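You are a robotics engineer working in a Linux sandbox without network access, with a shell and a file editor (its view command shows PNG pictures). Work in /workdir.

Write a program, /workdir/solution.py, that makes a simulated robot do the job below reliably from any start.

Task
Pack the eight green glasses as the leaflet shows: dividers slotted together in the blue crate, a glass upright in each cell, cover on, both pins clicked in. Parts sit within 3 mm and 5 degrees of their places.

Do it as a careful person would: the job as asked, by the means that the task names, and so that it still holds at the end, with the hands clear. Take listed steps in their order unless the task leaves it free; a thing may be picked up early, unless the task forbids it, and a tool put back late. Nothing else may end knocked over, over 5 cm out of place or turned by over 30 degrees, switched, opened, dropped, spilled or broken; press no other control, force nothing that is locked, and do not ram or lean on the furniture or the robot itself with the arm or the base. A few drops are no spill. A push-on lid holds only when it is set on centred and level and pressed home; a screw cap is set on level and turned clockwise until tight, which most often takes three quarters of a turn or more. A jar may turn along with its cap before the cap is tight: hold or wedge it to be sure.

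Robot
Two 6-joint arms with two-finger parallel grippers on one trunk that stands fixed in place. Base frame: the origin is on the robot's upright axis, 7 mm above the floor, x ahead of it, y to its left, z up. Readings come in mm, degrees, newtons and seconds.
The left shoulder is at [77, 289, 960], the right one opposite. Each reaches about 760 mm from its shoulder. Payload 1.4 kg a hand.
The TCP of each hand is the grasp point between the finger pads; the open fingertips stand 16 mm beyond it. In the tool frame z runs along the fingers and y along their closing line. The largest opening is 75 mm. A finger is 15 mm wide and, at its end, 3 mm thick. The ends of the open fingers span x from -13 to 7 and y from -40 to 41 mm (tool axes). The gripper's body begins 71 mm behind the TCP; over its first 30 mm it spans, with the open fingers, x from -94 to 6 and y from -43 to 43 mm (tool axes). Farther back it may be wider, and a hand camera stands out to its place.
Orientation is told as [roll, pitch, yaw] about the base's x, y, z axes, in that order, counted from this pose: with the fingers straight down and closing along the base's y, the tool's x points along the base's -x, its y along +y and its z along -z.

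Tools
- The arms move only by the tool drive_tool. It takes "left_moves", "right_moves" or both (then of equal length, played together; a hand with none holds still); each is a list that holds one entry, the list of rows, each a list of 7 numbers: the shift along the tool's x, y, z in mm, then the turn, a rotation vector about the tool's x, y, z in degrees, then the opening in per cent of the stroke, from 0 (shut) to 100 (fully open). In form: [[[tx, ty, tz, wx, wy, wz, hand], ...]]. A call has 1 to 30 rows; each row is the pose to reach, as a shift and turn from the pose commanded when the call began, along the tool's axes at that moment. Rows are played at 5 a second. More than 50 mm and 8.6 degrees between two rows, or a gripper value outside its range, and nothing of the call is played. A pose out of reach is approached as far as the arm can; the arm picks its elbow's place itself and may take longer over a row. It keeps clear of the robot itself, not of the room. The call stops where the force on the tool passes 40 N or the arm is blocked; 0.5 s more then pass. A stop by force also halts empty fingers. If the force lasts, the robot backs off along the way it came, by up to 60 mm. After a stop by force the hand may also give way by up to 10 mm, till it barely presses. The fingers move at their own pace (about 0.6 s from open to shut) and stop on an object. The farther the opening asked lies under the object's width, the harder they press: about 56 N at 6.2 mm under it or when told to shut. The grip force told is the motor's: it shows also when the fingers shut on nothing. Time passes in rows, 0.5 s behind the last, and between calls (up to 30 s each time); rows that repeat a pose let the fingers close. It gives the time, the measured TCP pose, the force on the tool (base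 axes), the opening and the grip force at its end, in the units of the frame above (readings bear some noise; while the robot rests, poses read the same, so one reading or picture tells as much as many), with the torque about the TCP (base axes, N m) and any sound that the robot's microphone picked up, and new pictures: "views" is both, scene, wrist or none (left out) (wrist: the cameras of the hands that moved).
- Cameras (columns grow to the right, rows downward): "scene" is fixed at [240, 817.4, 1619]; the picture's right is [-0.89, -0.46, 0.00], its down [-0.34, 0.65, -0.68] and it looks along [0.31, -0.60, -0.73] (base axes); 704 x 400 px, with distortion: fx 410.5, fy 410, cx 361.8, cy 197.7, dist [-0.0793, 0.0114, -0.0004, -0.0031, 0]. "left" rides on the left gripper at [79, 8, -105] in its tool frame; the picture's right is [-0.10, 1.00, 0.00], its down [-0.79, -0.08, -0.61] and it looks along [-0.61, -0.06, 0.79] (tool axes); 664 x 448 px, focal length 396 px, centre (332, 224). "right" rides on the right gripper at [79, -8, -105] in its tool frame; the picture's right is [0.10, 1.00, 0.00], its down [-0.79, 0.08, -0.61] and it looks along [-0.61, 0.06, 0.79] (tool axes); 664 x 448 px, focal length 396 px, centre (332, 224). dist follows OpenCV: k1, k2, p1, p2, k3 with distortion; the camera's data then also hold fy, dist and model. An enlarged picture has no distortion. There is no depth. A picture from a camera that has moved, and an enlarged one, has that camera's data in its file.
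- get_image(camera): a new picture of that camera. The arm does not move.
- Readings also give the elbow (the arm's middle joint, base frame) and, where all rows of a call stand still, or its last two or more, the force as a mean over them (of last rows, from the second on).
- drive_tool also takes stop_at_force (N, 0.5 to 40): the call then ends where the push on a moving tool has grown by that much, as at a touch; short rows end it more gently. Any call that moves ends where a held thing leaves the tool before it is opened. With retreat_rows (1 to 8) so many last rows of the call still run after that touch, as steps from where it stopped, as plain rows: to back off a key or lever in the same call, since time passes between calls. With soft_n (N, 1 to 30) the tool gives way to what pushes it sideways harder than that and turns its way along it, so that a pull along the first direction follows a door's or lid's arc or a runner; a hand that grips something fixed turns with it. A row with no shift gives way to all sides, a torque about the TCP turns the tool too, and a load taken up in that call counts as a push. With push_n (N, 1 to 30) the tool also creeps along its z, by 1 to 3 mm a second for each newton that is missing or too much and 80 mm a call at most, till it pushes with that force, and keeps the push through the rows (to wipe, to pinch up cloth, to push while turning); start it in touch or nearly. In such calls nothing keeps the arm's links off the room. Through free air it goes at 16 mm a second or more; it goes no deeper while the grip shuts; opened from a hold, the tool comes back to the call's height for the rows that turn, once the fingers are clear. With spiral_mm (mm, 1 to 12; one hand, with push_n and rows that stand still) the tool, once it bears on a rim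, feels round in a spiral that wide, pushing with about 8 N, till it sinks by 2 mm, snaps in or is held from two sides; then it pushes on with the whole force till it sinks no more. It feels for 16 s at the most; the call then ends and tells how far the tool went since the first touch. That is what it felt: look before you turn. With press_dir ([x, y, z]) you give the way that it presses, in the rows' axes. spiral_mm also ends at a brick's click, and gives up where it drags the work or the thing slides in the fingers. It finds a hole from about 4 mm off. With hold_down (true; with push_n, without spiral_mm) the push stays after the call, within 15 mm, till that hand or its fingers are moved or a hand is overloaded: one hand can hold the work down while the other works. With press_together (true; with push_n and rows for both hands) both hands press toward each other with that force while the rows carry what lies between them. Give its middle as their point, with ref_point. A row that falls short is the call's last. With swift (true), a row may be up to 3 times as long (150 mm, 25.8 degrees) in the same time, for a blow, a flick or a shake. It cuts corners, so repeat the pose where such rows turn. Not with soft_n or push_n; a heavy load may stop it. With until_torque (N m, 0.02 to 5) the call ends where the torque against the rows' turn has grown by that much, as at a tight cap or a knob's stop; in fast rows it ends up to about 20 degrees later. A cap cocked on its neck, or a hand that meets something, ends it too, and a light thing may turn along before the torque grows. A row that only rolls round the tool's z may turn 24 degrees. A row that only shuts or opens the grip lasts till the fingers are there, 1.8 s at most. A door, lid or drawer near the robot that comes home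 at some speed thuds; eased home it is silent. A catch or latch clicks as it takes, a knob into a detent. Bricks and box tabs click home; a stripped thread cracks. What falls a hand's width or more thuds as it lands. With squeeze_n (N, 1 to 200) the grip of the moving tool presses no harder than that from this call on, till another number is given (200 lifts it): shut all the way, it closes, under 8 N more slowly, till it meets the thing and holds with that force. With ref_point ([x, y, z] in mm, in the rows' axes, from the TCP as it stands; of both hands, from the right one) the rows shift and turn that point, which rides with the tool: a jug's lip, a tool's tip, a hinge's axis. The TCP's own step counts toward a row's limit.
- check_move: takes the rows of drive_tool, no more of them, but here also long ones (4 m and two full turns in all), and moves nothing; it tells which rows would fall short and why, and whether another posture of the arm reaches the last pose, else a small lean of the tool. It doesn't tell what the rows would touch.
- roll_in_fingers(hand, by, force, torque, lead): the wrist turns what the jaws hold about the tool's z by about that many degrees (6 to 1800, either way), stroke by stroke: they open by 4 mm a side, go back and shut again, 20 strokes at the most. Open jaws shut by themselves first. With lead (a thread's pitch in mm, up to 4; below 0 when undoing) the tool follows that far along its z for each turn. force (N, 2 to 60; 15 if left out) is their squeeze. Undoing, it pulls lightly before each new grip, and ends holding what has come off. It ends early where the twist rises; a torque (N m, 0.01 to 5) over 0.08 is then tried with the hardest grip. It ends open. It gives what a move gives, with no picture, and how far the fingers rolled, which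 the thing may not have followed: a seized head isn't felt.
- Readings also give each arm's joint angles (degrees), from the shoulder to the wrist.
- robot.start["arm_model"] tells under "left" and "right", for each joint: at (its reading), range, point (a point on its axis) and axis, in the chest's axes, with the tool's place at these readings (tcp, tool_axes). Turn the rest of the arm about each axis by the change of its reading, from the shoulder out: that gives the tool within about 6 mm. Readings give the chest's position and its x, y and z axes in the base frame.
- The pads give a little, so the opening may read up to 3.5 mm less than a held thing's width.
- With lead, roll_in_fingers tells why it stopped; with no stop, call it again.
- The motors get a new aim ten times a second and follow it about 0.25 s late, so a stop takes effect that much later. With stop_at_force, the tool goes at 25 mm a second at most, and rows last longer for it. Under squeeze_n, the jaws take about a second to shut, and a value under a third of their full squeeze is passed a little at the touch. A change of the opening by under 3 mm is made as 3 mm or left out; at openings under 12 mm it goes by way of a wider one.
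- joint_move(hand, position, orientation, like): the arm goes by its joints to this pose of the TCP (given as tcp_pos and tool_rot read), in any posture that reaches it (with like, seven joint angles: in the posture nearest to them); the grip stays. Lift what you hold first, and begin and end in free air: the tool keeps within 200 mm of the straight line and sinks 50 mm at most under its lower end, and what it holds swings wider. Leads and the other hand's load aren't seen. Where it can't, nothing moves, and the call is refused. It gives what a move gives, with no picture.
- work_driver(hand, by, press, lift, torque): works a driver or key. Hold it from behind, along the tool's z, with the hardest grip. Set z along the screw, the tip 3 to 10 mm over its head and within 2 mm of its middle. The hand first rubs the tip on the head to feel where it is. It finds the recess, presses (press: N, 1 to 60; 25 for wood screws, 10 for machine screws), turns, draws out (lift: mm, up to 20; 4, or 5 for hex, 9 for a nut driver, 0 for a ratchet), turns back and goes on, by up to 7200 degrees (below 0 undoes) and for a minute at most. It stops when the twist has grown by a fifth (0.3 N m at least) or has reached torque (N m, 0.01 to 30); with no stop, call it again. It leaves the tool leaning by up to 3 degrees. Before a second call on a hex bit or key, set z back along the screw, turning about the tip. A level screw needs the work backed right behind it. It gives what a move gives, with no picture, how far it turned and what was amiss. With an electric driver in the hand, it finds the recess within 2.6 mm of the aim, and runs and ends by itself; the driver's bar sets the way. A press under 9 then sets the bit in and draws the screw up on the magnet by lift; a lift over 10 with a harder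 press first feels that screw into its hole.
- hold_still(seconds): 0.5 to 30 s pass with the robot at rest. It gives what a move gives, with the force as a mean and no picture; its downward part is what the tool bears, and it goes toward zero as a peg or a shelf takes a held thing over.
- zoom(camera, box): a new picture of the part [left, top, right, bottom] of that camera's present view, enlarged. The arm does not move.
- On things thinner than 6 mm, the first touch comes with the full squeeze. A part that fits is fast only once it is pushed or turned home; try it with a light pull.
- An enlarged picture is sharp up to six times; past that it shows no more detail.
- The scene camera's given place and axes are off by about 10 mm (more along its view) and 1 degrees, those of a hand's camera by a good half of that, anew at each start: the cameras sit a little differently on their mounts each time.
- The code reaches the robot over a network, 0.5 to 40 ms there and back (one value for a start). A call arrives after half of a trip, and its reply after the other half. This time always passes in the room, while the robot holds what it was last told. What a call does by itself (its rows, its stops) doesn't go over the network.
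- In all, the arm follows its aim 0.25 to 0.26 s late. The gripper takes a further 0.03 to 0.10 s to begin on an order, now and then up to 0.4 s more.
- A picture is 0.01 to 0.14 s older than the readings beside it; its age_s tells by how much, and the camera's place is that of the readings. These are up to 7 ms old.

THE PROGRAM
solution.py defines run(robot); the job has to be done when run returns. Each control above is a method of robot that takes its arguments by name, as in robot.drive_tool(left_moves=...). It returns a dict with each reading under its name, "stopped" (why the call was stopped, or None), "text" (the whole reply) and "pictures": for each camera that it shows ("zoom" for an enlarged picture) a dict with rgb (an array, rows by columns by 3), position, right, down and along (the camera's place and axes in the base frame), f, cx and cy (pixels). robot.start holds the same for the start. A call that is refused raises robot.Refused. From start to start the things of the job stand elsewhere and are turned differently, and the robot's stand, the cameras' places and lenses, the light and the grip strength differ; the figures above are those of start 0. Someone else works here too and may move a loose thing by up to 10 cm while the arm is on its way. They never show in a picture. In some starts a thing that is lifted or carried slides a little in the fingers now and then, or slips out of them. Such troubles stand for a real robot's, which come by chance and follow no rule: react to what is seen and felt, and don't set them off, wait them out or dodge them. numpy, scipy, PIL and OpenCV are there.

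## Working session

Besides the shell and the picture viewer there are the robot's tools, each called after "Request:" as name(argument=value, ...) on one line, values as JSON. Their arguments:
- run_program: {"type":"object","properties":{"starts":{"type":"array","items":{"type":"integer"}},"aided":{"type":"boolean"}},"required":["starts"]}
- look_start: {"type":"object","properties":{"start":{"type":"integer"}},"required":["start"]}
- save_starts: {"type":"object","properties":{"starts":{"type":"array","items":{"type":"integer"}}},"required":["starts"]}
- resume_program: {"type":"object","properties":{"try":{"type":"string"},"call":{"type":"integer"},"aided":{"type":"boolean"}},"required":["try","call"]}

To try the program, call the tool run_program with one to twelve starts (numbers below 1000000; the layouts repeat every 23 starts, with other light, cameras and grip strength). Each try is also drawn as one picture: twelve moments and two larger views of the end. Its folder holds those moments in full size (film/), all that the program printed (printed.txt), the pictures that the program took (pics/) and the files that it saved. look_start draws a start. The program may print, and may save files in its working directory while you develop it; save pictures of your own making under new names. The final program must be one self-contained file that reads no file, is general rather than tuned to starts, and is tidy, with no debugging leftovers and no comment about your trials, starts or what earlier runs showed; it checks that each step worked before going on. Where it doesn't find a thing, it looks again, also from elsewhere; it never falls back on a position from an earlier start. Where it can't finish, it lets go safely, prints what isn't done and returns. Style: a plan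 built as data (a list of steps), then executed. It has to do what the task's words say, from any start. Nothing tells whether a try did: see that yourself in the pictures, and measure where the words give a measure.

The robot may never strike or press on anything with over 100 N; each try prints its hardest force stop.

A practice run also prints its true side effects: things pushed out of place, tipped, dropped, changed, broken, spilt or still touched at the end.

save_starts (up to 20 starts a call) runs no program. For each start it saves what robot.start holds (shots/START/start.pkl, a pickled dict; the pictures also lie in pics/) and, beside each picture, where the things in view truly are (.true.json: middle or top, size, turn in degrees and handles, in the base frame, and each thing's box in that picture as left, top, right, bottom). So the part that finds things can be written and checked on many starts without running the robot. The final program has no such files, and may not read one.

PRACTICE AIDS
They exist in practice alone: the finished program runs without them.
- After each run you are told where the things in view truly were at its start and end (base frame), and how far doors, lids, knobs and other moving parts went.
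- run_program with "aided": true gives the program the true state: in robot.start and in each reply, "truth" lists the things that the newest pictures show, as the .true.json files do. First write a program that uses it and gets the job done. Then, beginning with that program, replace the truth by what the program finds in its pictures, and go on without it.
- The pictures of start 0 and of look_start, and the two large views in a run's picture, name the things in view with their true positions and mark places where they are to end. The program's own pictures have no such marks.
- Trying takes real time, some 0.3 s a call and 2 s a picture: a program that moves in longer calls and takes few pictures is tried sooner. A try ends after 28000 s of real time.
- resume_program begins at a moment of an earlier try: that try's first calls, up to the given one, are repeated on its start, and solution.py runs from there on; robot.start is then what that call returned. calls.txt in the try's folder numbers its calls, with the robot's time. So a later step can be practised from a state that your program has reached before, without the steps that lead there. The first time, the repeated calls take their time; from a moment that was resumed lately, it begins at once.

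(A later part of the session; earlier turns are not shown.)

```bash
cd /workdir && cat src/h_scene.py; cat exp/dev.py; ls runs/104_start307 runs/104_start307/pics | head -20
```

```text
# ---------------------------------------------------------------- getting to know the scene

CRATE_POINTS = np.array([(x, y, LEDGE) for x in np.linspace(-1, 1, 7) * CRATE_LENGTH for y in (-CRATE_WIDTH, CRATE_WIDTH)])
SIDES = np.array([(0, 0, 0), (-0.35, 0, 0), (0.2, 0.3, 0), (0.2, -0.3, 0)])
SURVEY = [(340, 0), (560, 0), (560, 220), (340, 220), (320, 440), (540, 440)]
REST = {'left': (75, 5, 100, 75, 0), 'right': (-75, 5, 100, 75, 0)}


class Scout:
    """Keeps the bench up to date with the hands' cameras."""

    def __init__(self, robot):
        self.robot = robot
        self.arms = {hand: Arm(robot, hand) for hand in HANDS}
        self.bench = Bench()
        self.busy = None

    def use(self, hand):
        """The arm that works next; the other one goes to rest."""
        arm = self.arms[hand]
        if self.busy not in (None, arm):
            self.rest(self.busy)
        self.busy = arm
        return arm

    def rest(self, arm):
        roll = math.copysign(90, arm.joints[5]) if arm.held else 0  # held crosswise, a load clears the shoulder
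        self.bench.travel(arm, arm.tool_at(np.array([*REST[arm.hand], roll])))
        self.busy = None

    def wake(self):
        for arm in self.arms.values():
            arm.relax()
            self.rest(arm)

    def search_crate(self, arm, near=None):
        bench, shape = self.bench, self.bench.crate_shape()
        spots = [(450, 0), (450, 220), (450, -220), (350, 0), (560, 0), (400, 400), (400, -400)]
        for x, y in ([] if near is None else [near[:2, 3]]) + spots:
            picture = bench.look(arm, apply(shift(x, y, bench.table) @ spin(z=90), CRATE_POINTS), (430,))
            if any(thing.kind is COVER for thing in bench.packed):
                found = find_covered_crate(picture, bench.table, shape)
            else:
                found = find_crate(picture, bench.table, shape, 6)
            if found:
                return picture, found
        raise Trouble('the crate is not to be seen')

    def calibrate(self, arm, near=None):
        """Looks at the crate from many sides to learn where this hand and its camera truly are."""
        picture, found = self.search_crate(arm, near)
        fingers, sightings, visited, refused = False, [], [], 0
        for _ in range(30):
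            if found:
                seen = inverse(picture.eye) @ found.frame
                fingers = fingers or arm.find_fingers()
                crate = levelled(found.frame)
            if found and fingers:
                sightings.append(arm.sighting(seen, found.spread))
                crate, misses = arm.calibrate(sightings)
                if len(sightings) > 5 and misses.max() > 9:
                    del sightings[misses.argmax()]
                    refused += 1
                    if refused % 3 == 0:  # the crate has been moved meanwhile
                        sightings, crate = [], levelled(found.frame)
                elif len(sightings) == 10:
                    return crate
            visited.append(arm.joints)
            tools, joints, share, _ = self.bench.views(arm, apply(crate, CRATE_POINTS), (250, 310, 380),
                                                       leans=(0, 15, 30, 42))
            novelty = np.min([np.linalg.norm((joints - old) * [2, 1, 0.7, 1, 1, 0.4], axis=1) for old in visited], 0)
            merit = novelty + 150 * np.minimum(share, 0.85) - 0.25 * abs(joints - arm.joints).max(1)
            self.bench.travel(arm, tools[merit.argmax()])
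            picture = arm.picture()
            found = fit([picture], EMPTY_CRATE, crate, (8, 8, 8, 2, 2, 2), (8, 5, 3.5, 2.5, 2.5))
            if found.share < 0.8:
                found = find_crate(picture, crate[2, 3], EMPTY_CRATE, 4)
        raise Trouble(f'the {arm.hand} arm could not be calibrated')

    def get_ready(self):
        """Calibrates both arms and gives them one room, in which they see the crate at the same place."""
        self.wake()
        crates = {}
        for hand in HANDS:
            crates[hand] = self.calibrate(self.use(hand), crates.get('left'))
        for hand in HANDS * 2:
            now = facing(levelled(self.search_crate(self.use(hand), crates[hand])[1].frame), crates[hand])
            if np.hypot(*(apply(now, CRATE_POINTS) - apply(crates[hand], CRATE_POINTS)).T[:2]).max() < 6:
                break
            crates[hand] = now
        place = (crates['left'][:3, 3] + crates['right'][:3, 3]) / 2
        crate = pose(place, crates['left'][:3, :3]) @ spin(z=wrap(heading(crates['right']) - heading(crates['left']), 180) / 2)
        for hand, arm in self.arms.items():
            arm.room = facing(crate, crates[hand]) @ inverse(crates[hand])
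        self.bench.table, self.bench.things = place[2], [Thing(CRATE, crate)]
        self.bench.unseen(place[0] + 40)
        return True

    def sweep(self, hand, height, spots):
        """Pictures of this hand's side of the bench; a spot is how far ahead, and how far beside the crate."""
        arm = self.use(hand)
        arm.grip(0)
        for ahead, beside in spots:
            middle = (ahead, self.bench.crate.frame[1, 3] + beside * np.sign(ARM_FOOT[hand][1]), self.bench.table)
            points = lattice(*box(0.3 * height, 0.3 * height, 0, 0), 50) + middle
            if len(self.bench.views(arm, points, (height,), pixel=(0, -55))[0]):
                yield self.bench.look(arm, points, (height,), pixel=(0, -55))

    def survey(self):
        bench = self.bench
        albums = [list(self.sweep(hand, 440, SURVEY)) for hand in HANDS]
        for kind in FINDERS:
            bench.things += find(kind, albums[0] + albums[1], bench.table, bench.things)[:kind.count]
        for kind in (LONG, SHORT, COVER, GLASS):
            self.search(kind)
        bench.map_table(albums)
        return True

    def search(self, kind):
        """Looks where a thing fell, then all over the bench from nearer and nearer, till none of its kind is missing."""
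        def looks():
            if kind in bench.fallen:
                points = lattice(*box(90, 90, 0, 0), 45) + [*bench.fallen[kind][:2], bench.table + 30]
                arm = self.use(nearest_hand(bench.fallen[kind]))
                arm.opening = STROKE
                yield from (bench.look(arm, points, (330, 380), UP + side) for side in SIDES)
            for height, hand in itertools.product((380, 290), HANDS[::-1] if kind.round else HANDS):
                yield from self.sweep(hand, height, [(ahead, beside + height - 380) for beside in range(0, 700, 170)
                                                     for ahead in (260, 440, 620)[::1 if beside % 340 else -1]])

        bench = self.bench
        for picture in looks() if bench.missing(kind) else ():
            self.review(picture, kind)
            if not bench.missing(kind):
                break

    def review(self, picture, kind, focus=None):
        """Updates the loose things of a kind from a picture, which may have been aimed at one of them."""
        bench, unseen, new = self.bench, self.bench.loose(kind), []
        for found in find(kind, [picture], bench.table, [thing for thing in bench.things if thing not in unseen]):
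            same = [thing for thing in unseen if thing.is_at(found)]
            if not same:
                new.append(found)
                continue
            unseen.remove(same[0])
            if same[0] is focus or picture.sees(found.hull).mean() > 0.9:
                same[0].frame = found.frame
        for found in new:
            moved = [thing for thing in unseen if thing is not focus and np.linalg.norm(thing.middle - found.middle) < 130]
            if moved and not bench.missing(kind) and picture.sees(found.hull).mean() > 0.7:
                gone = max(moved, key=lambda thing: picture.sees(thing.hull).mean())
                unseen.remove(gone)
                bench.things.remove(gone)
            if bench.missing(kind):
                bench.things.append(found)
        if kind in bench.fallen and bench.missing(kind):
            rest = picture.without([thing.hull for thing in bench.things if FINDERS.get(thing.kind) is FINDERS[kind]])
            bench.things += find(kind, [rest], bench.table, bench.things, find_fallen)[:1]

    def inspect(self, arm, thing):
        """Looks closely at a loose thing and at what lies around it; tells whether it is still there."""
        bench, kind, arm.opening = self.bench, thing.kind, STROKE
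        distance = 190 + 0.4 * np.ptp(kind.hull[:, 0])
        for side in np.roll(SIDES, -thing.looks, 0)[:3]:
            picture = bench.look(arm, thing.hull, (distance, distance + 50), thing.best_side(ARM_FOOT[arm.hand]) + side)
            thing.looks += 1
            if any(map(thing.is_at, find(kind, [picture], bench.table))) or self.see_thing(picture, thing, 6, 0.7):
                break
        else:
            bench.lose(thing, thing.frame)
        for other in FINDERS:
            if any(gaps(blocks_of(other, near.frame), as_balls(thing.hull)[None])[0] < 110
                   for near in bench.loose(other)) or (other, kind) == (HOLDER, PIN):
                self.review(picture, other, thing)
        return thing in bench.things

    def see_thing(self, picture, thing, slack, least=0.55):
        """Updates a thing's pose from a picture; tells whether it is within `slack` mm of where it was."""
        kind = thing.kind
        if kind is CRATE or thing.seat is not None:
            return self.see_crate(self.busy, picture, slack, least)
        centre = pose(kind.middle)
        turns = [1.2, 1.2, 0.01] if kind.round else [0.2, 0.1, 0.4]
        aside = ring([(0, 1.4 * slack), (0, 2.4 * slack)]) @ picture.eye[:3, :3].T @ thing.frame[:3, :3]
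        jumps = [pose(spot) for spot in aside] + [shift(x) for x in (-9, -5, 5, 9) if slack > 4]
        found = refit(picture, kind.centred(thing.frame), thing.frame @ centre, slack,
                      np.array([1, 1, 1, *turns]) * slack / 2, jumps, 0.08 if slack > 4 else 0.2)
        if found.share < least or found.count < 30 * least:
            return False
        thing.frame = found.frame @ inverse(centre)
        return True

    def see_crate(self, arm, picture, slack, least=0.55):
        """Updates the crate's pose from a picture; tells whether it is within `slack` mm of where it was."""
        hulls = [apply(arm.tool @ arm.hold, arm.held.kind.opaque)] if arm.held else []
        jumps = [pose(spot) for spot in ring([(0, min(2 * slack, 9))]) if slack > 1]
        found = refit(picture.without(hulls), self.bench.crate_shape(), self.bench.crate.frame, slack,
                      np.array([1, 1, 1, 0.2, 0.2, 0.3]) * slack / 2, jumps)
        if found.share < least or found.count < 45 * least:
            return False
        self.bench.set_crate(found.frame)
        return True

    def locate_crate(self, arm):
        """Finds the crate anew, wherever it may be; gives the picture that shows it."""
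        crate = self.bench.crate
        picture = self.bench.look(arm, apply(crate.frame, CRATE_POINTS), (290, 350))
        if not self.see_crate(arm, picture, 10, 0.7):
            picture, found = self.search_crate(arm, crate.frame)
            self.bench.set_crate(found.frame)
        return picture

    def seat_seen(self, picture, thing):
        """Where the picture shows a packed thing, in the crate's frame, or None."""
        kind, crate = thing.kind, self.bench.crate.frame
        found = refit(picture, kind.seated, thing.frame, 5, kind.play, kind.perches)
        if found.share < 0.5 or found.count < (22 if kind is GLASS else 10):
            return None
        if kind is COVER:
            crate = shift(z=self.bench.table - crate[2, 3]) @ levelled(crate)
            crate = refit(picture, CRATE_FLANGES, crate, 4, (2, 2, 1, 0.4, 0.4, 0.7)).frame
        return inverse(crate) @ found.frame

    def confirm(self, arm, thing, picture=None):
        """Gives the frame in which a packed thing is seen. If it sits amiss, that is noted; if it is not seen, it is lost."""
        def looks():
            yield from [picture] if picture else []
            for side in SIDES:
                arm.opening = STROKE
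                look = self.bench.look(arm, thing.hull, (250, 300), thing.best_side(ARM_FOOT[arm.hand]) + side)
                yield look if self.see_crate(arm, look, 7) else self.locate_crate(arm)

        seen, amiss = None, False
        for look in looks():
            seen = self.seat_seen(look, thing)
            if seen is not None:
                miss = np.linalg.norm(difference(thing.seat, seen).reshape(2, 3), axis=1).max()
                amiss = thing.kind is not PIN and miss > thing.leeway
                if look is not picture or not amiss:
                    break
        if seen is None:
            self.bench.lose(thing, thing.frame)
            raise Trouble(f'the {thing.kind.name} does not show in its seat')
        if amiss:
            thing.seat, thing.frame = seen, self.bench.crate.frame @ seen
        thing.leeway += 0.2
        return self.bench.crate.frame @ seen


# ======== development harness (not part of the final program)
import pickle, time, sys, traceback
np.set_printoptions(precision=1,suppress=True,linewidth=220)
DEV=dict(pics=[],calls=[],truth=None,t=0.,n=0,marks=[])
def say(*a): print('[%d %.0fs p%d]'%(DEV['n'],DEV['t'],len(DEV['pics'])-1),*a,flush=True)
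DROP=dict(rows=None)
def maybe_drop(robot,name,kw):
    if DROP['rows'] is None or name!='drive_tool' or not JOB.busy.held: return
    a=JOB.busy; key=a.hand+'_moves'; rows=[list(r) for r in kw[key][0]]; k=DROP['rows']
    if k>=len(rows): DROP['rows']-=len(rows); return
    DROP['rows']=None; rows=(rows+rows[-1:]*3)[:k+3]
    for r in rows[k:]: r[6]=min(100,(a.width+9)/.75)
    robot.drive_tool(**{key:[rows]}); DEV['n']+=1; r=robot.drive_tool(**{key:[[[0]*7]*3]}); say('NOTE practice drop'); return {**r,'stopped':'the held thing left the tool'}
class Rec:
    def __init__(s,robot): s.r=robot; s.start=robot.start; s.Refused=robot.Refused; DEV['truth']=robot.start.get('truth')
    def __getattr__(s,name):
        def f(**kw):
            DEV['n']+=1
            try: r=maybe_drop(s.r,name,kw) or getattr(s.r,name)(**kw)
            except s.Refused as e: say('REFUSED',name,e); raise
            DEV['t']=r.get('time_s',DEV['t'])
            if r.get('pictures'): DEV['truth']=r.get('truth')
            DEV['calls'].append((name,kw,{k:v for k,v in r.items() if k not in('pictures','truth')}))
            extra=[l for l in r.get('text','').split('\n') if l and not l.startswith(('time_s','left_','right_','chest')) and 'joints allow' not in l and (r.get('stopped') or 'stops so far' not in l)]
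            if name in('drive_tool','joint_move','hold_still') and (extra or r.get('stopped')): say('TEXT',name,r.get('stopped'),' | '.join(extra)[:300])
            return r
        return f
_picture=Arm.picture
def _pic(self,box=None):
    p=_picture(self); p.k=len(DEV['pics'])
    DEV['pics'].append(dict(cam=self.hand if box is None else 'zoom',hand=self.hand,eye=p.eye.copy(),gains=p.gains,f=p.focal,c=p.centre,clear=cv2.imencode('.png',p.clear)[1],truth=DEV['truth'],
        tool=self.tool,hold=self.hold.copy(),held=self.held and self.held.kind.name,width=self.width,n=DEV['n'],t=DEV['t']))
    return p
Arm.picture=_pic
_cal=Arm.calibrate
def _calib(self,S):
    C,m=_cal(self,S)
    if len(S)>=10 or m.max()>9: say('cal',self.hand,C[:3,3],'%.1f'%heading(C),m,self.errors if len(S)>=10 else '')
    return C,m
Arm.calibrate=_calib
def true_things(name): return [t for t in DEV['truth'] or [] if name in t['name']]
NAMES={LONG:'long div',SHORT:'short div',COVER:'cover',GLASS:'dessert',PIN:'pin',CRATE:'blue glass',HOLDER:'holder'}
def true_in_crate(kind,near):
    c=true_things('blue glass'); T=true_things(NAMES[kind])
    if not c or not T: return None
    C=facing(pose((*c[0]['centre'][:2],c[0]['foot_top_z'][0]),turn((0,0,c[0]['yaw']))),JOB.bench.crate.frame)
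    return min((np.r_[apply(inverse(C),(*t['centre'][:2],t['foot_top_z'][0]))-near,t['tilt']] for t in T),key=lambda d:np.linalg.norm(d[:3]))
_refit=refit
def refit(picture,shape,guess,*a):
    f=_refit(picture,shape,guess,*a); who=sys._getframe(1).f_code.co_name
    if who.startswith(('<','find')): return f
    say('  fit',who,'%.2f'%f.share,f.count,difference(guess,f.frame))
    e=shape(apply(inverse(f.frame),picture.eye[:3,3])); DEV.setdefault('fits',[]).append((getattr(picture,'k',None),who,Edges(*(np.float32(c) if c.ndim>1 else c for c in e))._asdict(),f.frame,guess)); return f
def traced(cls,name,before=None,after=None):
    old=getattr(cls,name)
    def new(self,*a,**k):
        if before: say(name.upper(),*before(self,*a,**k))
        r=old(self,*a,**k)
        w=after and after(self,r,*a,**k)
        if w: say(name,'->',*w)
        return r
    setattr(cls,name,new)
def snapshot():
    B=JOB.bench; K=lambda t:B.things.index(t) if t in B.things else None
    DEV.setdefault('states',{})[DEV['n']]=pickle.dumps(dict(things=[(t.kind.name,{k:v for k,v in vars(t).items() if k not in('kind','shape')}) for t in B.things],bench={k:([tuple(b) for b in v] if k=='clutter' else v) for k,v in vars(B).items() if k not in('things','bare','fallen')},
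        arms={h:({k:v for k,v in vars(a).items() if k not in('robot','held')},K(a.held)) for h,a in JOB.arms.items()},busy=JOB.busy and JOB.busy.hand)); DEV['bare']=np.float32(B.bare); return 'call %d cpu %.0f'%(DEV['n'],time.process_time())
def restore(J,D,n):
    S=pickle.loads(D['states'][n]); B=J.bench; vars(B).update(S['bench']); B.clutter=[Block(*b) for b in B.clutter]; B.bare=D['bare']; B.things=[]
    if 'back' not in S['bench']: b=B.clutter.pop(0); B.back=b.frame@shift(-b.half[0],0,-b.half[2])
    for name,v in S['things']: t=Thing([k for k in NAMES if k.name==name][0],v['frame']); vars(t).update(v); B.things.append(t)
    for h,(v,k) in S['arms'].items(): vars(J.arms[h]).update(v); J.arms[h].held=None if k is None else B.things[k]
    J.busy=S['busy'] and J.arms[S['busy']]
_init=Packer.__init__
def _newinit(self,robot):
    global JOB
    JOB=self
    if 'RESUME' in globals():
        def apart(r):
            T=[d for d in pickle.load(open('/workdir/runs/%s/dev.pkl'%r[0],'rb'))['pics'] if d['n']<=r[1]][-1]['truth']
            return np.mean([min(np.linalg.norm(np.subtract(a['centre'],b['centre'])) for b in T) for a in robot.start['truth']])
        run_,n=min(RESUME,key=apart); print('resumed',run_,n); robot.start={**pickle.load(open('/workdir/shots/0/start.pkl','rb'))}; _init(self,robot); restore(self,pickle.load(open('/workdir/runs/%s/dev.pkl'%run_,'rb')),n); DEV['n']=n; del PLAN[:2]
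    else: _init(self,robot)
Packer.__init__=_newinit
traced(Packer,'carry',lambda s,k:(k.name,len(s.bench.vacant(k)),snapshot()))
traced(Chooser,'route',lambda s,t,g:(snapshot(),))
traced(Chooser,'crate_move',lambda s:(snapshot(),[(k.name[:5],len(s.bench.of(k))) for k in FINDERS]),lambda s,r:(r and (int(r[0].arm),difference(s.bench.crate.frame,facing(r[1],s.bench.crate.frame))),))
traced(Packer,'take',lambda s,a,t,m:(a.hand,t.kind.name,t.middle,'tilt %.0f lean %.0f cost %.1f grip'%(tilt(t.frame),180-tilt(t.frame@t.kind.holds[m.twin,m.grip]),m.cost),m.grip),lambda s,r,a,t,m:('width',a.width,'lag',a.lag))
traced(Packer,'insert',None,lambda s,r,a,seat,m:('TRUE',[true_in_crate(k,seat[:3,3]) for k,ss in SEATS.items() if any(np.allclose(x[:3,3],seat[:3,3]) for x in ss)]))
traced(Packer,'offer',None,lambda s,r,a,seat,o:(r,o,'%.1f'%s.height(a,seat)))
traced(Packer,'click_in',lambda s,p:(snapshot(),),lambda s,r,p:(s.busy.hand,'lean %.0f'%(180-tilt(s.busy.tool)),p.clicked,true_in_crate(PIN,p.seat[:3,3])))
traced(Arm,'press',None,lambda s,r,f,o=None:(f,s.tool[:3,3],DEV['calls'][-1][2].get(s.hand+'_ft_force')) if f>4 else None)
traced(Scout,'locate_crate',lambda s,a:(a.hand,),lambda s,r,a:(s.bench.crate.frame[:3,3],heading(s.bench.crate.frame)))
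def held_error(s,r,a,p):
    F=inverse(s.bench.crate.frame)@a.tool@a.hold; c=true_things('blue glass'); T=true_things(NAMES[a.held.kind]); m=apply(F,a.held.kind.middle)
    if not c or not T: return ('width',a.width)
    C=facing(pose((*c[0]['centre'][:2],c[0]['foot_top_z'][0]),turn((0,0,c[0]['yaw']))),s.bench.crate.frame)
    t=min(T,key=lambda t:np.linalg.norm(apply(inverse(C),t['centre'])-m))
    return 'width',a.width,'true-est',apply(inverse(C),t['centre'])-m,'yaw %.1f tilt %s/%.1f'%(wrap(t['yaw']-c[0]['yaw']-heading(F),90),t['tilt'],tilt(F))
traced(Packer,'see_held',None,held_error)
traced(Packer,'rock',lambda s,a,seat,o:('%.1f'%s.height(a,seat),'%.3f'%(inverse(s.bench.crate.frame)@a.tool@a.hold)[2,0]),lambda s,r,a,seat,o:(r,'%.1f'%s.height(a,seat)))
traced(Packer,'regrip',lambda s,a,m:())
traced(Packer,'set_down',lambda s,a,f:(f[:3,3],))
import builtins
def print(*a,**k):
    builtins.print(*a,**k)
    if a and isinstance(a[0],Exception) and not isinstance(a[0],Trouble): builtins.print('UNEXPECTED',traceback.format_exc())
_run=globals().get('run')
def run(robot):
    old=sys.stdout; sys.stdout=open('out.txt','w'); t=time.process_time()
    try: (globals().get('experiment') or _run)(Rec(robot))
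    except Exception: traceback.print_exc(file=sys.stdout); print(traceback.format_exc().split("\n")[-2],file=old)
    finally:
        say('cpu %.0f'%(time.process_time()-t)); pickle.dump(DEV,open('dev.pkl','wb')); sys.stdout.close(); sys.stdout=old
runs/104_start307:
calls.txt
film
film.png
pics
printed.txt
solution.py

runs/104_start307/pics:
000_left.json
000_left.png
000_right.json
000_right.png
000_scene.json
000_scene.png
008_left.json
008_left.png
009_left.json
009_left.png
012_left.json
```

```bash
cd /workdir && grep -n -i "left the tool\|thud\|clink\|sound" runs/104_start307/calls.txt | cut -c1-250 | head; grep -n -i "left the tool\|thud" runs/104_start302/calls.txt | cut -c1-250; sed -n 500,640p runs/104_start307/calls.txt | cut -c1-110; ls runs/104_start307/pics | grep png | tr '\n' ' ' | sed 's/_left.png/L/g; s/_right.png/R/g' | cut -c 900-
```

```text
500 725.6 s get_image
501 733.0 s drive_tool
502 737.5 s drive_tool
503 737.6 s get_image
504 742.1 s drive_tool
505 742.2 s get_image
506 743.3 s drive_tool
507 744.6 s drive_tool
508 745.7 s drive_tool
509 747.5 s drive_tool
510 747.5 s get_image
511 748.3 s drive_tool
512 749.6 s drive_tool
513 749.7 s get_image
514 752.3 s drive_tool
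515 753.6 s drive_tool
516 755.8 s drive_tool
517 755.8 s get_image
518 760.2 s drive_tool
519 760.2 s get_image
520 761.8 s drive_tool
521 763.3 s drive_tool
522 764.0 s drive_tool
523 766.3 s drive_tool
524 766.3 s get_image
525 767.5 s drive_tool
526 768.6 s drive_tool
527 768.6 s get_image
528 770.2 s drive_tool
529 771.5 s drive_tool
530 772.6 s drive_tool
531 774.6 s drive_tool
532 774.6 s get_image
533 776.0 s drive_tool
534 777.4 s drive_tool
535 778.6 s drive_tool
536 780.5 s drive_tool
537 780.5 s get_image
538 781.8 s drive_tool
539 782.5 s drive_tool
540 783.6 s drive_tool
541 783.7 s get_image
542 785.2 s drive_tool
543 786.6 s drive_tool
544 788.3 s drive_tool
545 789.6 s drive_tool
546 789.7 s get_image
547 791.1 s drive_tool
548 792.3 s drive_tool
549 793.4 s drive_tool
550 794.1 s drive_tool
551 794.9 s drive_tool
552 796.0 s drive_tool
553 796.7 s drive_tool
554 796.8 s get_image
555 797.7 s drive_tool
556 799.0 s drive_tool
557 799.7 s drive_tool
558 800.5 s drive_tool
559 801.2 s drive_tool
560 802.3 s drive_tool
561 802.3 s get_image
562 803.2 s drive_tool
563 804.4 s drive_tool
564 805.5 s drive_tool
565 806.2 s drive_tool
566 807.4 s drive_tool
567 808.1 s drive_tool
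568 808.8 s drive_tool
569 808.9 s get_image
570 809.8 s drive_tool
571 811.1 s drive_tool
572 812.2 s drive_tool
573 813.0 s drive_tool
574 814.1 s drive_tool
575 815.3 s drive_tool
576 816.5 s drive_tool
577 817.5 s drive_tool
578 818.6 s drive_tool
579 820.4 s drive_tool
580 823.9 s drive_tool
581 823.9 s get_image
582 826.8 s drive_tool
583 826.8 s get_image
584 831.6 s drive_tool
585 831.6 s get_image
586 832.6 s drive_tool
587 834.1 s drive_tool
588 835.4 s drive_tool
589 836.1 s drive_tool
590 837.2 s drive_tool
591 839.0 s drive_tool
592 839.0 s get_image
593 840.1 s drive_tool
594 840.2 s get_image
595 842.8 s drive_tool
596 844.1 s drive_tool
597 846.3 s drive_tool
598 846.3 s get_image
599 848.7 s drive_tool
600 848.7 s get_image
601 851.0 s drive_tool
602 852.4 s drive_tool
603 853.5 s drive_tool
604 854.6 s drive_tool
605 855.8 s drive_tool
606 857.8 s drive_tool
607 859.1 s drive_tool
608 860.3 s drive_tool
609 862.4 s drive_tool
610 862.4 s get_image
611 864.7 s drive_tool
612 866.0 s drive_tool
613 867.4 s drive_tool
614 868.5 s drive_tool
615 869.6 s drive_tool
616 870.8 s drive_tool
617 872.5 s drive_tool
618 873.8 s drive_tool
619 873.9 s get_image
620 874.6 s drive_tool
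621 875.8 s drive_tool
622 875.8 s get_image
623 877.5 s drive_tool
624 878.8 s drive_tool
625 880.0 s drive_tool
626 882.3 s drive_tool
627 882.3 s get_image
628 884.9 s drive_tool
629 886.3 s drive_tool
630 887.6 s drive_tool
631 888.8 s drive_tool
632 890.7 s drive_tool
633 892.0 s drive_tool
634 892.1 s get_image
635 893.3 s drive_tool
636 894.4 s drive_tool
637 895.1 s drive_tool
638 895.1 s get_image
639 896.8 s drive_tool
640 898.1 s drive_tool
 546L 549R 552R 557R 560R 564R 566R 571R 574R 579R 584R 589R 594R 602R 609R 617R 630R 632R 634R 641R 643R 647R 649R 659R 669R 672R 677R 684R 688R 694R 699R 708R 724R 735R 737R 744R 750R 754R 756R 767R 776R 793R 810R 823R 825R 830R 837R 841R 843R 853R 861R 866R 873R 887R 905R 919R 921R 927R 933R 937R 941R 943R 952R 964R 979R 996R 
```

```bash
cd /workdir && cat tools/v.py tools/lib.py; cat src/f_bench.py
```

```text
"""v.py [-s scale] [-c cols] run:k[:l,t,r,b] ... : pictures with their logged fits"""
from lib import *
a=sys.argv[1:]; sc=1.; cols=3; raw=False
while a[0][0]=='-':
    if a[0]=='-s': sc=float(a[1]); a=a[2:]
    elif a[0]=='-c': cols=int(a[1]); a=a[2:]
    elif a[0]=='-r': raw=True; a=a[1:]
ims=[]; runs={}
for x in a:
    r,ks,*bx=x.split(':'); R=runs.get(r) or runs.setdefault(r,Run(r))
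    for k in map(int,ks.split(',')):
        p=R.pic(k); bb=tuple(map(int,bx[0].split(','))) if bx else None
        items=[] if raw else [((lambda eye,e=Edges(**e):keep(e,p.sees(apply(f,e.points))) if False else e),f) for kk,who,e,f,g in R.D.get('fits',[]) if kk==k and len(e['cue'])]
        ims.append(draw(p,items,z=664/(bb[2]-bb[0]) if bb else 1,box=bb,text=f'{r}:{k}'))
mont(ims,'view/a.png',min(cols,len(ims)),sc)
import sys,pickle,json,glob,os,time
os.environ.setdefault('OMP_NUM_THREADS','1'); os.environ.setdefault('OPENBLAS_NUM_THREADS','1')
sys.path.insert(0,'/workdir/tools')
for _f in sorted(glob.glob(os.environ.get('SRC','/workdir/src')+'/*.py')): exec(compile(open(_f).read(),_f,'exec'))
from PIL import Image
from mont import mont
np.set_printoptions(precision=2,suppress=True,linewidth=200)
def load(run):
    log=pickle.load(open(run+'/log.pkl','rb')); out=[]; last={}
    F={c:sorted(glob.glob(f'{run}/pics/*_{c}.png'),key=lambda f:int(os.path.basename(f).split('_')[0])) for c in ('left','right','scene','zoom')}
    for i,(name,kw,r) in enumerate(log):
        if 'left_tcp_pos' in r or 'right_tcp_pos' in r: last={**last,**r}
        for c,p in (r.get('pictures') or {}).items():
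            f=F[c].pop(0) if F[c] else ''
            out.append(dict(i=i,cam=c,of=kw.get('camera',c),file=f,p=p,state=last,truth=r.get('truth')))
    return log,out
def rgb(d): return np.array(Image.open(d['file']).convert('RGB'))
def camT(p):
    U,_,V=np.linalg.svd(np.array([p['right'],p['down'],p['along']]).T); return pose(p['position'],U@V)
def draw(pic,items,z=1,box=None,clear=False,text=None):
    im=np.clip(as_float(pic),0,255).astype(np.uint8)
    if clear: im=np.where(pic.clear[...,None]>0,im,im//2+np.uint8([60,0,60]))
    l,t,r,b=box or (0,0,664,448)
    v=cv2.resize(im[t:b,l:r],None,fx=z,fy=z,interpolation=cv2.INTER_CUBIC)
    for k,(shape,T) in enumerate(items):
        e=shape(apply(inverse(T),pic.eye[:3,3])); X=apply(T,e.points)
        for u in pic.project(X):
            x,y=((u-[l,t]+.5)*z-.5).round().astype(int)
            if 0<=x<v.shape[1] and 0<=y<v.shape[0]: v[y:y+2,x:x+2]=(255,0,255) if e.cue[0]!=RED else (0,255,255)
    if text: cv2.putText(v,text,(4,14),0,.5,(255,255,0),1)
    return Image.fromarray(v)
def drawfit(pic,shape,T,size=(664,448),reach=2.5,text=None,pad=12):
    e=shape(apply(inverse(T),pic.eye[:3,3]));X=apply(T,e.points);vis=pic.sees(X);U=pic.project(X)[vis]
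    if not len(U): U=pic.project(X)
    lo=np.maximum(U.min(0)-pad,0);hi=np.minimum(U.max(0)+pad,[664,448]);z=min(np.array(size)/np.maximum(hi-lo,10))
    v=cv2.warpAffine(np.clip(as_float(pic),0,255).astype(np.uint8),np.array([[z,0,-lo[0]*z],[0,z,-lo[1]*z]]),size,flags=cv2.INTER_CUBIC)
    s=seek_edges(pic,shape,T,reach);good=set()
    if s: er,_=misfit(pic,T,*s[:3]);good={tuple(x) for x in s[0][abs(er)<.4*reach]}
    for u,x in zip(U,e.points[vis]):
        a,b=((u-lo)*z).round().astype(int);v[max(b-1,0):b+1,max(a-1,0):a+1]=(0,255,0) if tuple(x) in good else (255,0,255)
    if text: cv2.putText(v,text,(4,14),0,.45,(255,255,0),1)
    return Image.fromarray(v)
class Run:
    def __init__(s,run):
        s.run=run if '/' in run else sorted(glob.glob(f'runs/*_start{run}'))[-1]; s.D=pickle.load(open(s.run+'/dev.pkl','rb')); s.P=s.D['pics']
        F={c:sorted(glob.glob(f'{s.run}/pics/*_{c}.png'),key=lambda f:int(os.path.basename(f).split('_')[0])) for c in ('left','right','zoom')}
        for c in F:
            mine=[d for d in s.P if d['cam']==c]
            fs=F[c][len(F[c])-len(mine):] if len(F[c])>=len(mine) else F[c][(c!='zoom'):]
            for d,f in zip(mine,fs): d['file']=f
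    def pic(s,k):
        d=s.P[k]; p=Picture(dict(rgb=rgb(d),f=d['f'],cx=d['c'][0]+.5,cy=d['c'][1]+.5),d['eye'],d['gains']); p.clear=cv2.imdecode(d['clear'],0); p.d=d; p.k=k; return p
    def marks(s,n): return [(s.pic(k),T) for m,k,T in s.D['marks'] if m==n]
def plane(p,T,o,a,b,ra,rb,z,step=5):
    A,Bv=np.meshgrid(np.arange(*ra,1/z),np.arange(rb[1],rb[0],-1/z)); X=np.array(o)+A[...,None]*np.array(a)+Bv[...,None]*np.array(b)
    v=np.clip(sample(as_float(p),p.project(apply(T,X)),cv2.INTER_CUBIC),0,255).astype(np.uint8)
    for x in range(-(-int(ra[0])//step)*step,int(ra[1]),step):
        i=int(round((x-ra[0])*z))
        if x%(2*step)==0: cv2.putText(v,str(x),(i-10,10),0,.35,(0,255,255),1)
        for y in range(-(-int(rb[0])//step)*step,int(rb[1]),step):
            j=int(round((rb[1]-y)*z)); v[j:j+2,i:i+2]=(255,0,255)
            if y%(2*step)==0: cv2.putText(v,str(y),(0,j+4),0,.35,(0,255,255),1)
    return Image.fromarray(v)
def mapview(B,pics,extra=()):
    G=FINE; acc=np.zeros(G.xy.shape[:2]+(3,)); w=np.zeros(G.xy.shape[:2])
    for p in pics:
        for c in range(3): f,s=G.flatten(p,as_float(p)[...,c],B.table); acc[...,c]+=f
        w+=s
    im=np.ascontiguousarray(np.clip(acc/np.maximum(w,1e-3)[...,None],0,255).astype(np.uint8))
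    cs,_=cv2.findContours(cv2.resize((B.bare>0).astype(np.uint8),im.shape[1::-1]),cv2.RETR_LIST,cv2.CHAIN_APPROX_NONE); cv2.drawContours(im,cs,-1,(0,255,0),1)
    for col,bl in (((255,0,255),B.clutter),((255,255,0),B.blocks()),((255,0,0),extra)):
        for f,h,*_ in bl:
            P=(apply(f,corners(-h,h))[:,:2]-G.corner)/G.cell; cv2.polylines(im,[cv2.convexHull(P[:,::-1].round().astype(np.int32))],True,col,1)
    return Image.fromarray(im[::-1,::-1][40:,100:-130])
class Rb: pass
def state(R,n):
    r=Rb(); r.start=pickle.load(open('/workdir/shots/0/start.pkl','rb')); J=Packer(r); n=max(k for k in R.D['states'] if k<=n); S=pickle.loads(R.D['states'][n]); B=J.bench
    vars(B).update(S['bench']); B.clutter=[Block(*b) for b in B.clutter]; B.bare=R.D['bare']; B.things=[]
    if 'back' not in S['bench']: b=B.clutter.pop(0); B.back=b.frame@shift(-b.half[0],0,-b.half[2])
    for name,v in S['things']: t=Thing([k for k in (CRATE,*FINDERS) if k.name==name][0],v['frame']); vars(t).update(v); B.things.append(t)
    for h,(v,k) in S['arms'].items(): vars(J.arms[h]).update(v); J.arms[h].held=None if k is None else B.things[k]
    return J
def track(R,name):
    last=None
    for k,d in enumerate(R.P):
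        now=[(t['centre'],t['yaw'],t['tilt']) for t in d['truth'] or [] if name in t['name']]
        if now and (last is None or any(min(np.linalg.norm(np.subtract(a[0],b[0])) for b in last)>2.5 for a in now)): print('p%d c%d'%(k,d['n']),now); last=now
def gshape(th,patch=None):
    def f(eye):
        if eye[2] - GLASS_HEIGHT < th * math.hypot(eye[0], eye[1]):
            return (patch or GLASS_PATCH)(eye)
        through = GLASS_FLOOR.points + (eye - GLASS_FLOOR.points) * (GLASS_HEIGHT - 10.5) / max(eye[2] - 10.5, 1)
        outer = ((GLASS_FOOT.points - eye) * GLASS_FOOT.side).sum(1) > 0.06 * eye[2]
        return join([GLASS_RIM, keep(GLASS_FLOOR, np.hypot(through[:, 0], through[:, 1]) < 20),
                 keep(GLASS_FOOT, outer == (eye[2] > 0))] + limbs((4, 22), (58, 24.3), eye, ANY, 6))
    return f
FR=(1.5,0.6,1.5,1.8,2,1.8)

# ---------------------------------------------------------------- the bench and the ways over it

Block = namedtuple('Block', 'frame half round skin', defaults=(0.0,))


def block(frame, low, high, is_round=False):
    low, high = np.array(low, float), np.array(high, float)
    return Block(frame @ pose((low + high) / 2), (high - low) / 2, is_round)


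def blocks_of(kind, frame):
    return [block(frame, low, high, kind.round) for low, high in kind.bulk]


ROBOT = [block(np.eye(4), (-100, -435, 800), (146, 435, 895))._replace(skin=26.0),
         *(block(pose(foot), *box(60, 60, -65, 100), True) for foot in ARM_FOOT.values())]


def gaps(blocks, balls):
    """For each group of balls (x, y, z, radius), its distance from the nearest block."""
    points = np.ascontiguousarray(balls[..., :3].reshape(-1, 3).T)
    least = np.full(points.shape[1], 200.0)
    frames = np.reshape([part.frame for part in blocks], (-1, 4, 4))
    halves = np.reshape([part.half for part in blocks], (-1, 3))
    apart = np.maximum(points.min(1) - frames[:, :3, 3], frames[:, :3, 3] - points.max(1))
    near = (apart < np.einsum('nij,nj->ni', abs(frames[:, :3, :3]), halves) + 80).all(1)
    for frame, half, is_round, skin in itertools.compress(blocks, near):
        beyond = abs(frame[:3, :3].T @ (points - frame[:3, 3:]))
        if is_round:
            beyond[0], beyond[1] = np.sqrt(beyond[0] ** 2 + beyond[1] ** 2), 0
        beyond -= half[:, None]
        least = np.minimum(least, np.sqrt((np.maximum(beyond, 0) ** 2).sum(0)) + np.minimum(beyond.max(0), 0) - skin)
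    return (least.reshape(balls.shape[:-1]) - balls[..., 3]).min(-1)


def balls_at(frames, balls):
    """The balls as they lie at each of many frames."""
    points = balls[..., :3] @ frames[:, :3, :3].transpose(0, 2, 1) + frames[:, None, :3, 3]
    return np.concatenate([points, np.broadcast_to(balls[..., 3:], points.shape[:2] + (1,))], -1)


def as_balls(points, radius=0.0):
    return np.c_[points, np.full(len(points), radius)]


def wrist_balls(hand, tools):
    palm = tools[:, :3, 3] - TOOL_SIDE * tools[:, :3, 0] - TOOL_LENGTH * tools[:, :3, 2]
    return as_balls(palm - 62 * unit(np.cross(np.cross(UP, palm - ARM_FOOT[hand]), tools[:, :3, 2])), 38)[:, None]


class Bench:
    """What is known of the table and the things on it."""

    def __init__(self):
        self.table = ARM_FOOT['left'][2] - 220.0  # only to aim the first looks; then it is measured
        self.things = []
        self.clutter, self.back = [], np.eye(4)
        self.fallen = {}  # for each kind, from where the last thing fell
        self.stood, self.lain = [], []  # on the boards: where glasses stood, and the frames in which the cover lay
        self.spots = []  # where small things can be set down on the boards
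        self.bare = np.zeros(COARSE.xy.shape[:2])  # how far the table is bare around each cell
        self.unseen(480.0)

    def unseen(self, middle):
        """Until the things are found, the hands keep well over the table and away from its back."""
        self.clutter = [block(shift(z=self.table), (150, -900, 0), (1000, 900, 95))]
        self.back = shift(middle + 170, 0, self.table)

    def of(self, *kinds):
        return [thing for thing in self.things if thing.kind in kinds]

    def missing(self, kind):
        return kind.count - len(self.of(kind))

    def loose(self, kind):
        return [thing for thing in self.of(kind) if thing.seat is None]

    @property
    def crate(self):
        return self.of(CRATE)[0]

    @property
    def packed(self):
        return [thing for thing in self.things if thing.seat is not None]

    def vacant(self, kind):
        return [seat for seat in SEATS[kind] if not any(thing.is_in(seat) for thing in self.of(kind))]

    def strays(self, kind):
        """The things of this kind that are in or on the crate, but not properly in a seat."""
        return [thing for thing in self.of(kind) if not any(thing.is_in(seat) for seat in SEATS[kind])
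                and (abs(apply(inverse(self.crate.frame), thing.middle)[:2]) < [CRATE_LENGTH, CRATE_WIDTH]).all()]

    def crate_shape(self):
        """What shows of the crate as it is packed by now."""
        if not self.packed:
            return EMPTY_CRATE
        covers = [placed(COVER.shape, thing.seat) for thing in self.packed if thing.kind is COVER]
        dividers = [placed(thing.kind.seated, thing.seat) for thing in self.packed if thing.kind in (LONG, SHORT)]
        return together([CRATE_FLANGES, *covers] if covers else [CRATE_RIM, *dividers])

    def set_crate(self, frame):
        self.crate.frame = facing(frame, self.crate.frame)
        for thing in self.packed:
            thing.frame = self.crate.frame @ thing.seat

    def vacate(self, thing):
        """Notes where a board is flat, as a thing is lifted off it."""
        height = thing.frame[2, 3] - self.table - BOARD
        if tilt(thing.frame) < 3 and abs(height) < 3.5:
            frame = shift(z=-height) @ levelled(thing.frame)
            if thing.kind is COVER:
                self.spots += list(apply(frame, lattice(*box(100, 25, 0, 0), 50)))
                self.lain.append(frame)
            if thing.kind is GLASS:
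                self.spots += [(frame[:3, 3] + a + b) / 3 for a, b in itertools.combinations(self.stood, 2)]
                self.stood.append(frame[:3, 3])

    def lose(self, thing, frame):
        """Notes that a thing has fallen from this frame."""
        if thing.kind is CRATE:
            self.set_crate(shift(z=self.table - frame[2, 3]) @ levelled(frame))
        else:
            self.things.remove(thing)
        self.fallen[thing.kind] = apply(frame, thing.kind.middle)

    @property
    def scenery(self):
        """What stands at the back is not known, so the hands keep out of there, but for a bay where a thing has rolled."""
        places = apply(inverse(self.back), np.reshape([thing.middle for thing in self.things], (-1, 3)))
        bay = places[places[:, 0] > -60] + [60, 0, 0]
        parts = [(bay[:, 0].max(), -1200, 1200), (0, -1200, bay[:, 1].min() - 160),
                 (0, bay[:, 1].max() + 160, 1200)] if len(bay) else [(0, -1200, 1200)]
        return self.clutter + [block(self.back, (front, right, 0), (900, left, 330)) for front, right, left in parts]

    @property
    def fixed(self):
        return [*ROBOT, block(shift(z=self.table), (100, -1000, -40), (1200, 1000, 0))] + self.scenery

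    def headroom(self, balls):
        """How far each group of balls stays from what is fixed; where the table is not bare, a board may lie on it."""
        ground = self.table + BOARD * (COARSE.at(self.bare, balls) < 10)
        return np.minimum(gaps(self.fixed, balls), (balls[..., 2] - balls[..., 3] - ground).min(-1)) - 1

    def blocks(self, skip=()):
        if any(thing and thing.kind is CRATE for thing in skip):
            skip = [*skip, *self.packed]
        return [part for thing in self.things if thing not in skip for part in blocks_of(thing.kind, thing.frame)]

    def clearance(self, arm, tools):
        """How far hand, wrist and load stay from everything else at each of these poses."""
        balls = gripper_balls(max(arm.width, arm.opening))
        if arm.held:
            balls = np.r_[balls, as_balls(apply(arm.hold, arm.held.kind.hull))]
        return gaps(self.fixed + self.blocks([arm.held]),
                    np.concatenate([balls_at(tools, balls), wrist_balls(arm.hand, tools)], 1))

    def travel(self, arm, goal):
        """Takes the hand to a true pose, in an arc over whatever is in the way."""
        start, end = backward(arm.hand, arm.aim)[0], arm.joints_for(goal)
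        time = np.linspace(0, 1, 41)[:, None]
        options = []
        for arc in (0, 4, 9, 15, 23):
            share = np.clip((time - 0.1) / 0.8, 0, 1) if arc else time
            rise = np.sin(np.pi / 2 * np.clip(3 * np.minimum(time, 1 - time), 0, 1))
            way = start + (end - start) * share ** 2 * (3 - 2 * share) + arc * rise * [0, -1, 0, 1, 0, 0]
            way = np.clip(way, np.minimum(JOINT_LOW, np.minimum(start, end)), np.maximum(JOINT_HIGH, np.maximum(start, end)))
            tools = np.array([arm.tool_at(joints) for joints in way])
            free = self.clearance(arm, tools)
            gone = np.r_[0, np.cumsum(np.linalg.norm(np.diff(tools[:, :3, 3], axis=0), axis=1))]
            wanted = np.minimum(22, np.minimum(free[0] + 0.3 * gone, free[-1] + 0.3 * (gone[-1] - gone)) - 3)
            options.append(((wanted - free).max(), arc, way, tools))
            if options[-1][0] <= 0:
                break
        _, _, way, tools = min(options, key=lambda option: option[0] + 0.1 * option[1])
        steps = np.array([difference(a, b) for a, b in zip(tools, tools[1:])])
        rows = np.maximum(np.linalg.norm(steps[:, :3], axis=1) / (30 if arm.held else 42),
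                          np.linalg.norm(steps[:, 3:], axis=1) / 8)
        rows = np.r_[0, np.cumsum(rows + 1e-6)]
        arm.follow([[np.interp(share * rows[-1], rows, joint) for joint in way.T] for share in eased(rows[-1])]
                   + [end])

    def views(self, arm, points, distances, direction=UP, leans=(0, 12, 24, 36), pixel=(0, -95)):
        """Free tool poses that look at the points: the poses, their joints, the share seen and the lean."""
        target = np.mean(points, 0)
        sight = unit([*pixel, 396.0])
        aiming = pose(axes=Rotation.align_vectors([-UP], [sight])[0].as_matrix()) @ inverse(arm.mount)
        base = pose(target, Rotation.align_vectors([unit(direction)], [UP])[0].as_matrix())
        rolls = np.array([spin(z=roll) for roll in range(0, 360, 15)])
        seats = [(lean, base @ spin(z=around) @ spin(y=lean) @ shift(z=distance)) for distance in distances
                 for lean in leans for around in range(0, 360, 45 if lean else 360)]
        tools = np.concatenate([seat @ rolls @ aiming for _, seat in seats])
        lean = np.repeat([lean for lean, _ in seats], len(rolls))
        joints, room = arm.reach(tools)
        good = np.flatnonzero((room > 4) & (abs(joints[:, 0]) < 95) & (joints[:, 1] > -25) & (joints[:, 2] < 140))
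        if len(good):
            good = good[self.clearance(arm, tools[good]) > 22]
        return tools[good], joints[good], self.shares(arm, tools[good], points), lean[good]

    @staticmethod
    def shares(arm, tools, points):
        """How many of the points the hand's camera sees from each of these poses."""
        blank = Picture({'rgb': np.zeros((448, 664, 3), np.uint8), 'f': 396.0, 'cx': 332, 'cy': 224}, arm.mount, 1)
        load = [apply(arm.hold, arm.held.kind.opaque)] if arm.held else []
        blank.hide(gripper_hulls(arm.width if arm.held else arm.opening) + load, 12)
        blank.clear[:14] = 0
        return blank.sees((points - tools[:, None, :3, 3]) @ tools[:, :3, :3]).mean(-1)

    def look(self, arm, points, distances, direction=UP, **options):
        """A picture of the points from the handiest place that shows them well."""
        tools, joints, share, lean = self.views(arm, points, distances, direction, **options)
        if not len(tools):
            raise Trouble(f'the {arm.hand} hand finds no place to look from')
        self.travel(arm, tools[np.argmin(0.3 * lean - 60 * share + 0.08 * abs(joints - arm.joints).max(1))])
        return arm.picture()

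    def peek(self, arm, tool, points, aside=0):
        """A picture of the points from near this pose, or so far to its side, with the hand turned as it is there."""
        shifts = np.array([(x, y, z) for x in range(-160, 161, 32) for y in range(-160, 161, 32) for z in (0, 40)])
        tools = np.array([pose(offset) for offset in shifts]) @ tool
        merit = 600 * np.minimum(self.shares(arm, tools, points), 0.7) - np.linalg.norm(shifts, axis=1)
        merit += 2 * np.minimum(abs(shifts @ tool[:3, 1]), aside)
        merit -= 1000 * (arm.reach(tools)[1] < 0.5) + 20 * np.maximum(12 - self.clearance(arm, tools), 0)
        self.travel(arm, tools[merit.argmax()])
        return arm.picture()

    def map_table(self, albums):
        """Finds from each hand's pictures where the table is bare, and where a cloth lies on it."""
        def beside(thing):
            return (abs(apply(inverse(levelled(thing.frame)), COARSE.level(0))[..., :2]) - thing.kind.hull.max(0)[:2]).max(-1)

        around = beside(self.crate)
        bare, cloth = np.zeros((2,) + around.shape)
        for pictures in albums:
            flats = []
            for picture in pictures:
                teal, seen = COARSE.flatten(picture, mask(picture, 'teal'), self.table + 30)
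                cloth += teal - 0.5 * seen
                red, green, blue = cv2.split(cv2.log(cv2.GaussianBlur(as_float(picture), (0, 0), 1.5) + 10))
                crate, seen = COARSE.flatten(picture, mask(picture, 'blue'), self.table)
                tints = [COARSE.flatten(picture, image, self.table)[0] for image in (blue - red, blue - green, -green)]
                flats.append((np.stack(tints, -1), (seen > 0.99) & (crate < 0.01)))
            usual = np.median(np.concatenate([flat[seen & (around > 4) & (around < 40)] for flat, seen in flats]), 0)
            for flat, seen in flats:
                bare += seen * ((abs(flat - usual - [0.05, 0.03, 0.1]) < [0.1, 0.065, 0.4]).all(-1) - 0.45)
        bare = ndimage.binary_closing(ndimage.binary_opening(bare > 0) | (around < 4), iterations=2)
        for thing in self.of(COVER, LONG, SHORT):  # their board is nearly of the table's colour
            bare &= beside(thing) > (18 if thing.kind is COVER else 60)
        labels, _ = ndimage.label(bare)
        self.bare = ndimage.distance_transform_edt(labels == labels.flat[around.argmin()]) * COARSE.cell
        cloth = ndimage.binary_opening(ndimage.binary_closing(cloth > 0, iterations=3), iterations=4)
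        self.clutter, self.back = [], self.behind_things()
        for heap, height in ((cloth, 60), (ndimage.binary_erosion(cloth, iterations=6), 125)):
            for row in range(0, len(heap), 7):
                for part in ndimage.find_objects(np.uint8(heap[row:row + 7])):
                    cells = COARSE.xy[row:row + 7][part]
                    self.clutter.append(block(shift(z=self.table), (*cells[0, 0] - 2, 0), (*cells[-1, -1] + 2, height)))

    def behind_things(self):
        yaw = np.median([wrap(heading(thing.frame), 180) for thing in self.of(LONG, SHORT, COVER)] or [0])
        frame = shift(z=self.table) @ spin(z=yaw)
        depth = max(apply(inverse(frame), thing.hull)[:, 0].max() for thing in self.of(CRATE, COVER, LONG, GLASS))
        return frame @ shift(depth + 65)
```

```bash
cd /workdir && ls runs/104_start307/pics | grep png | sort -n | tr '\n' ' ' | sed 's/_left.png/L/g; s/_right.png/R/g'; echo; grep -c get_image runs/104_start307/calls.txt; ls runs/104_start307/pics/*.png | wc -l; cat tools/mont.py; cat runs/104_start307/pics/549_right.json | head -c 600
```

```text
000L 000R 000_scene.png 008L 009L 012L 013L 015L 017L 020L 023L 025L 028L 030L 033L 035L 039R 040R 043R 046R 048R 051R 053R 056R 058R 061R 063R 070L 073L 076L 078L 080L 083L 085L 092R 094R 096R 099R 101R 103R 107L 109L 114L 117L 119L 132L 134L 136L 141L 144L 146L 151L 159L 168L 176L 191L 196L 199L 212L 215L 217L 222L 224L 233L 236L 238L 240L 244L 247L 250L 254L 256L 265L 268L 270L 274L 277L 279L 283L 288L 297L 299L 302L 306L 309L 311L 315L 320L 330L 332L 335R 337R 342R 344R 348R 350R 354R 357R 360R 365R 370R 374R 379R 381R 383R 387R 392R 394R 398R 402R 405R 413R 419R 423L 425L 429L 433L 436L 440L 443L 446L 453L 458L 462R 464R 468R 472R 474R 478R 481R 486R 492R 495L 497L 501L 506L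 508L 512L 514L 517L 520L 525L 527L 529L 534L 538L 544L 546L 549R 552R 557R 560R 564R 566R 571R 574R 579R 584R 589R 594R 602R 609R 617R 630R 632R 634R 641R 643R 647R 649R 659R 669R 672R 677R 684R 688R 694R 699R 708R 724R 735R 737R 744R 750R 754R 756R 767R 776R 793R 810R 823R 825R 830R 837R 841R 843R 853R 861R 866R 873R 887R 905R 919R 921R 927R 933R 937R 941R 943R 952R 964R 979R 996R 1011R 1013R 1019R 1023R 1027R 1029R 1039R 1045R 1049R 1054R 1070R 1080R 1084R 1093R 1106R 1108R 1113R 1119R 1123R 1125R 1134R 1145R 1155R 1161R 1169R 1189R 
236
239
import sys
from PIL import Image, ImageDraw
def mont(files,out,cols=2,scale=1.0,label=True):
    ims=[Image.open(f).convert('RGB') if isinstance(f,str) else f for f in files]
    ims=[i.resize((int(i.width*scale),int(i.height*scale)),Image.LANCZOS) for i in ims]
    w=max(i.width for i in ims);h=max(i.height for i in ims)
    rows=(len(ims)+cols-1)//cols
    M=Image.new('RGB',(w*cols,h*rows))
    for k,i in enumerate(ims):
        if label and isinstance(files[k],str):
            ImageDraw.Draw(i).text((3,3),files[k][-40:],fill=(255,255,0))
        M.paste(i,((k%cols)*w,(k//cols)*h))
    M.save(out)
if __name__=='__main__':
    mont(sys.argv[4:],sys.argv[1],int(sys.argv[2]),float(sys.argv[3]))
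{"position": [574.8, -123.0, 1055.8], "right": [0.9989, -0.0181, 0.0436], "down": [-0.0255, -0.9841, 0.1763], "along": [0.0398, -0.1772, -0.9834], "f": 396.5, "cx": 332.0, "cy": 224.0, "age_s": 0.024}
```

```bash
cd /workdir && P=runs/104_start307/pics; python3 tools/mont.py view/a.png 4 0.62 $P/520_left.png $P/525_left.png $P/527_left.png $P/529_left.png $P/534_left.png $P/538_left.png $P/544_left.png $P/546_left.png $P/549_right.png $P/552_right.png $P/564_right.png $P/566_right.png $P/571_right.png $P/574_right.png $P/579_right.png $P/584_right.png
```

```text
(no output)
```

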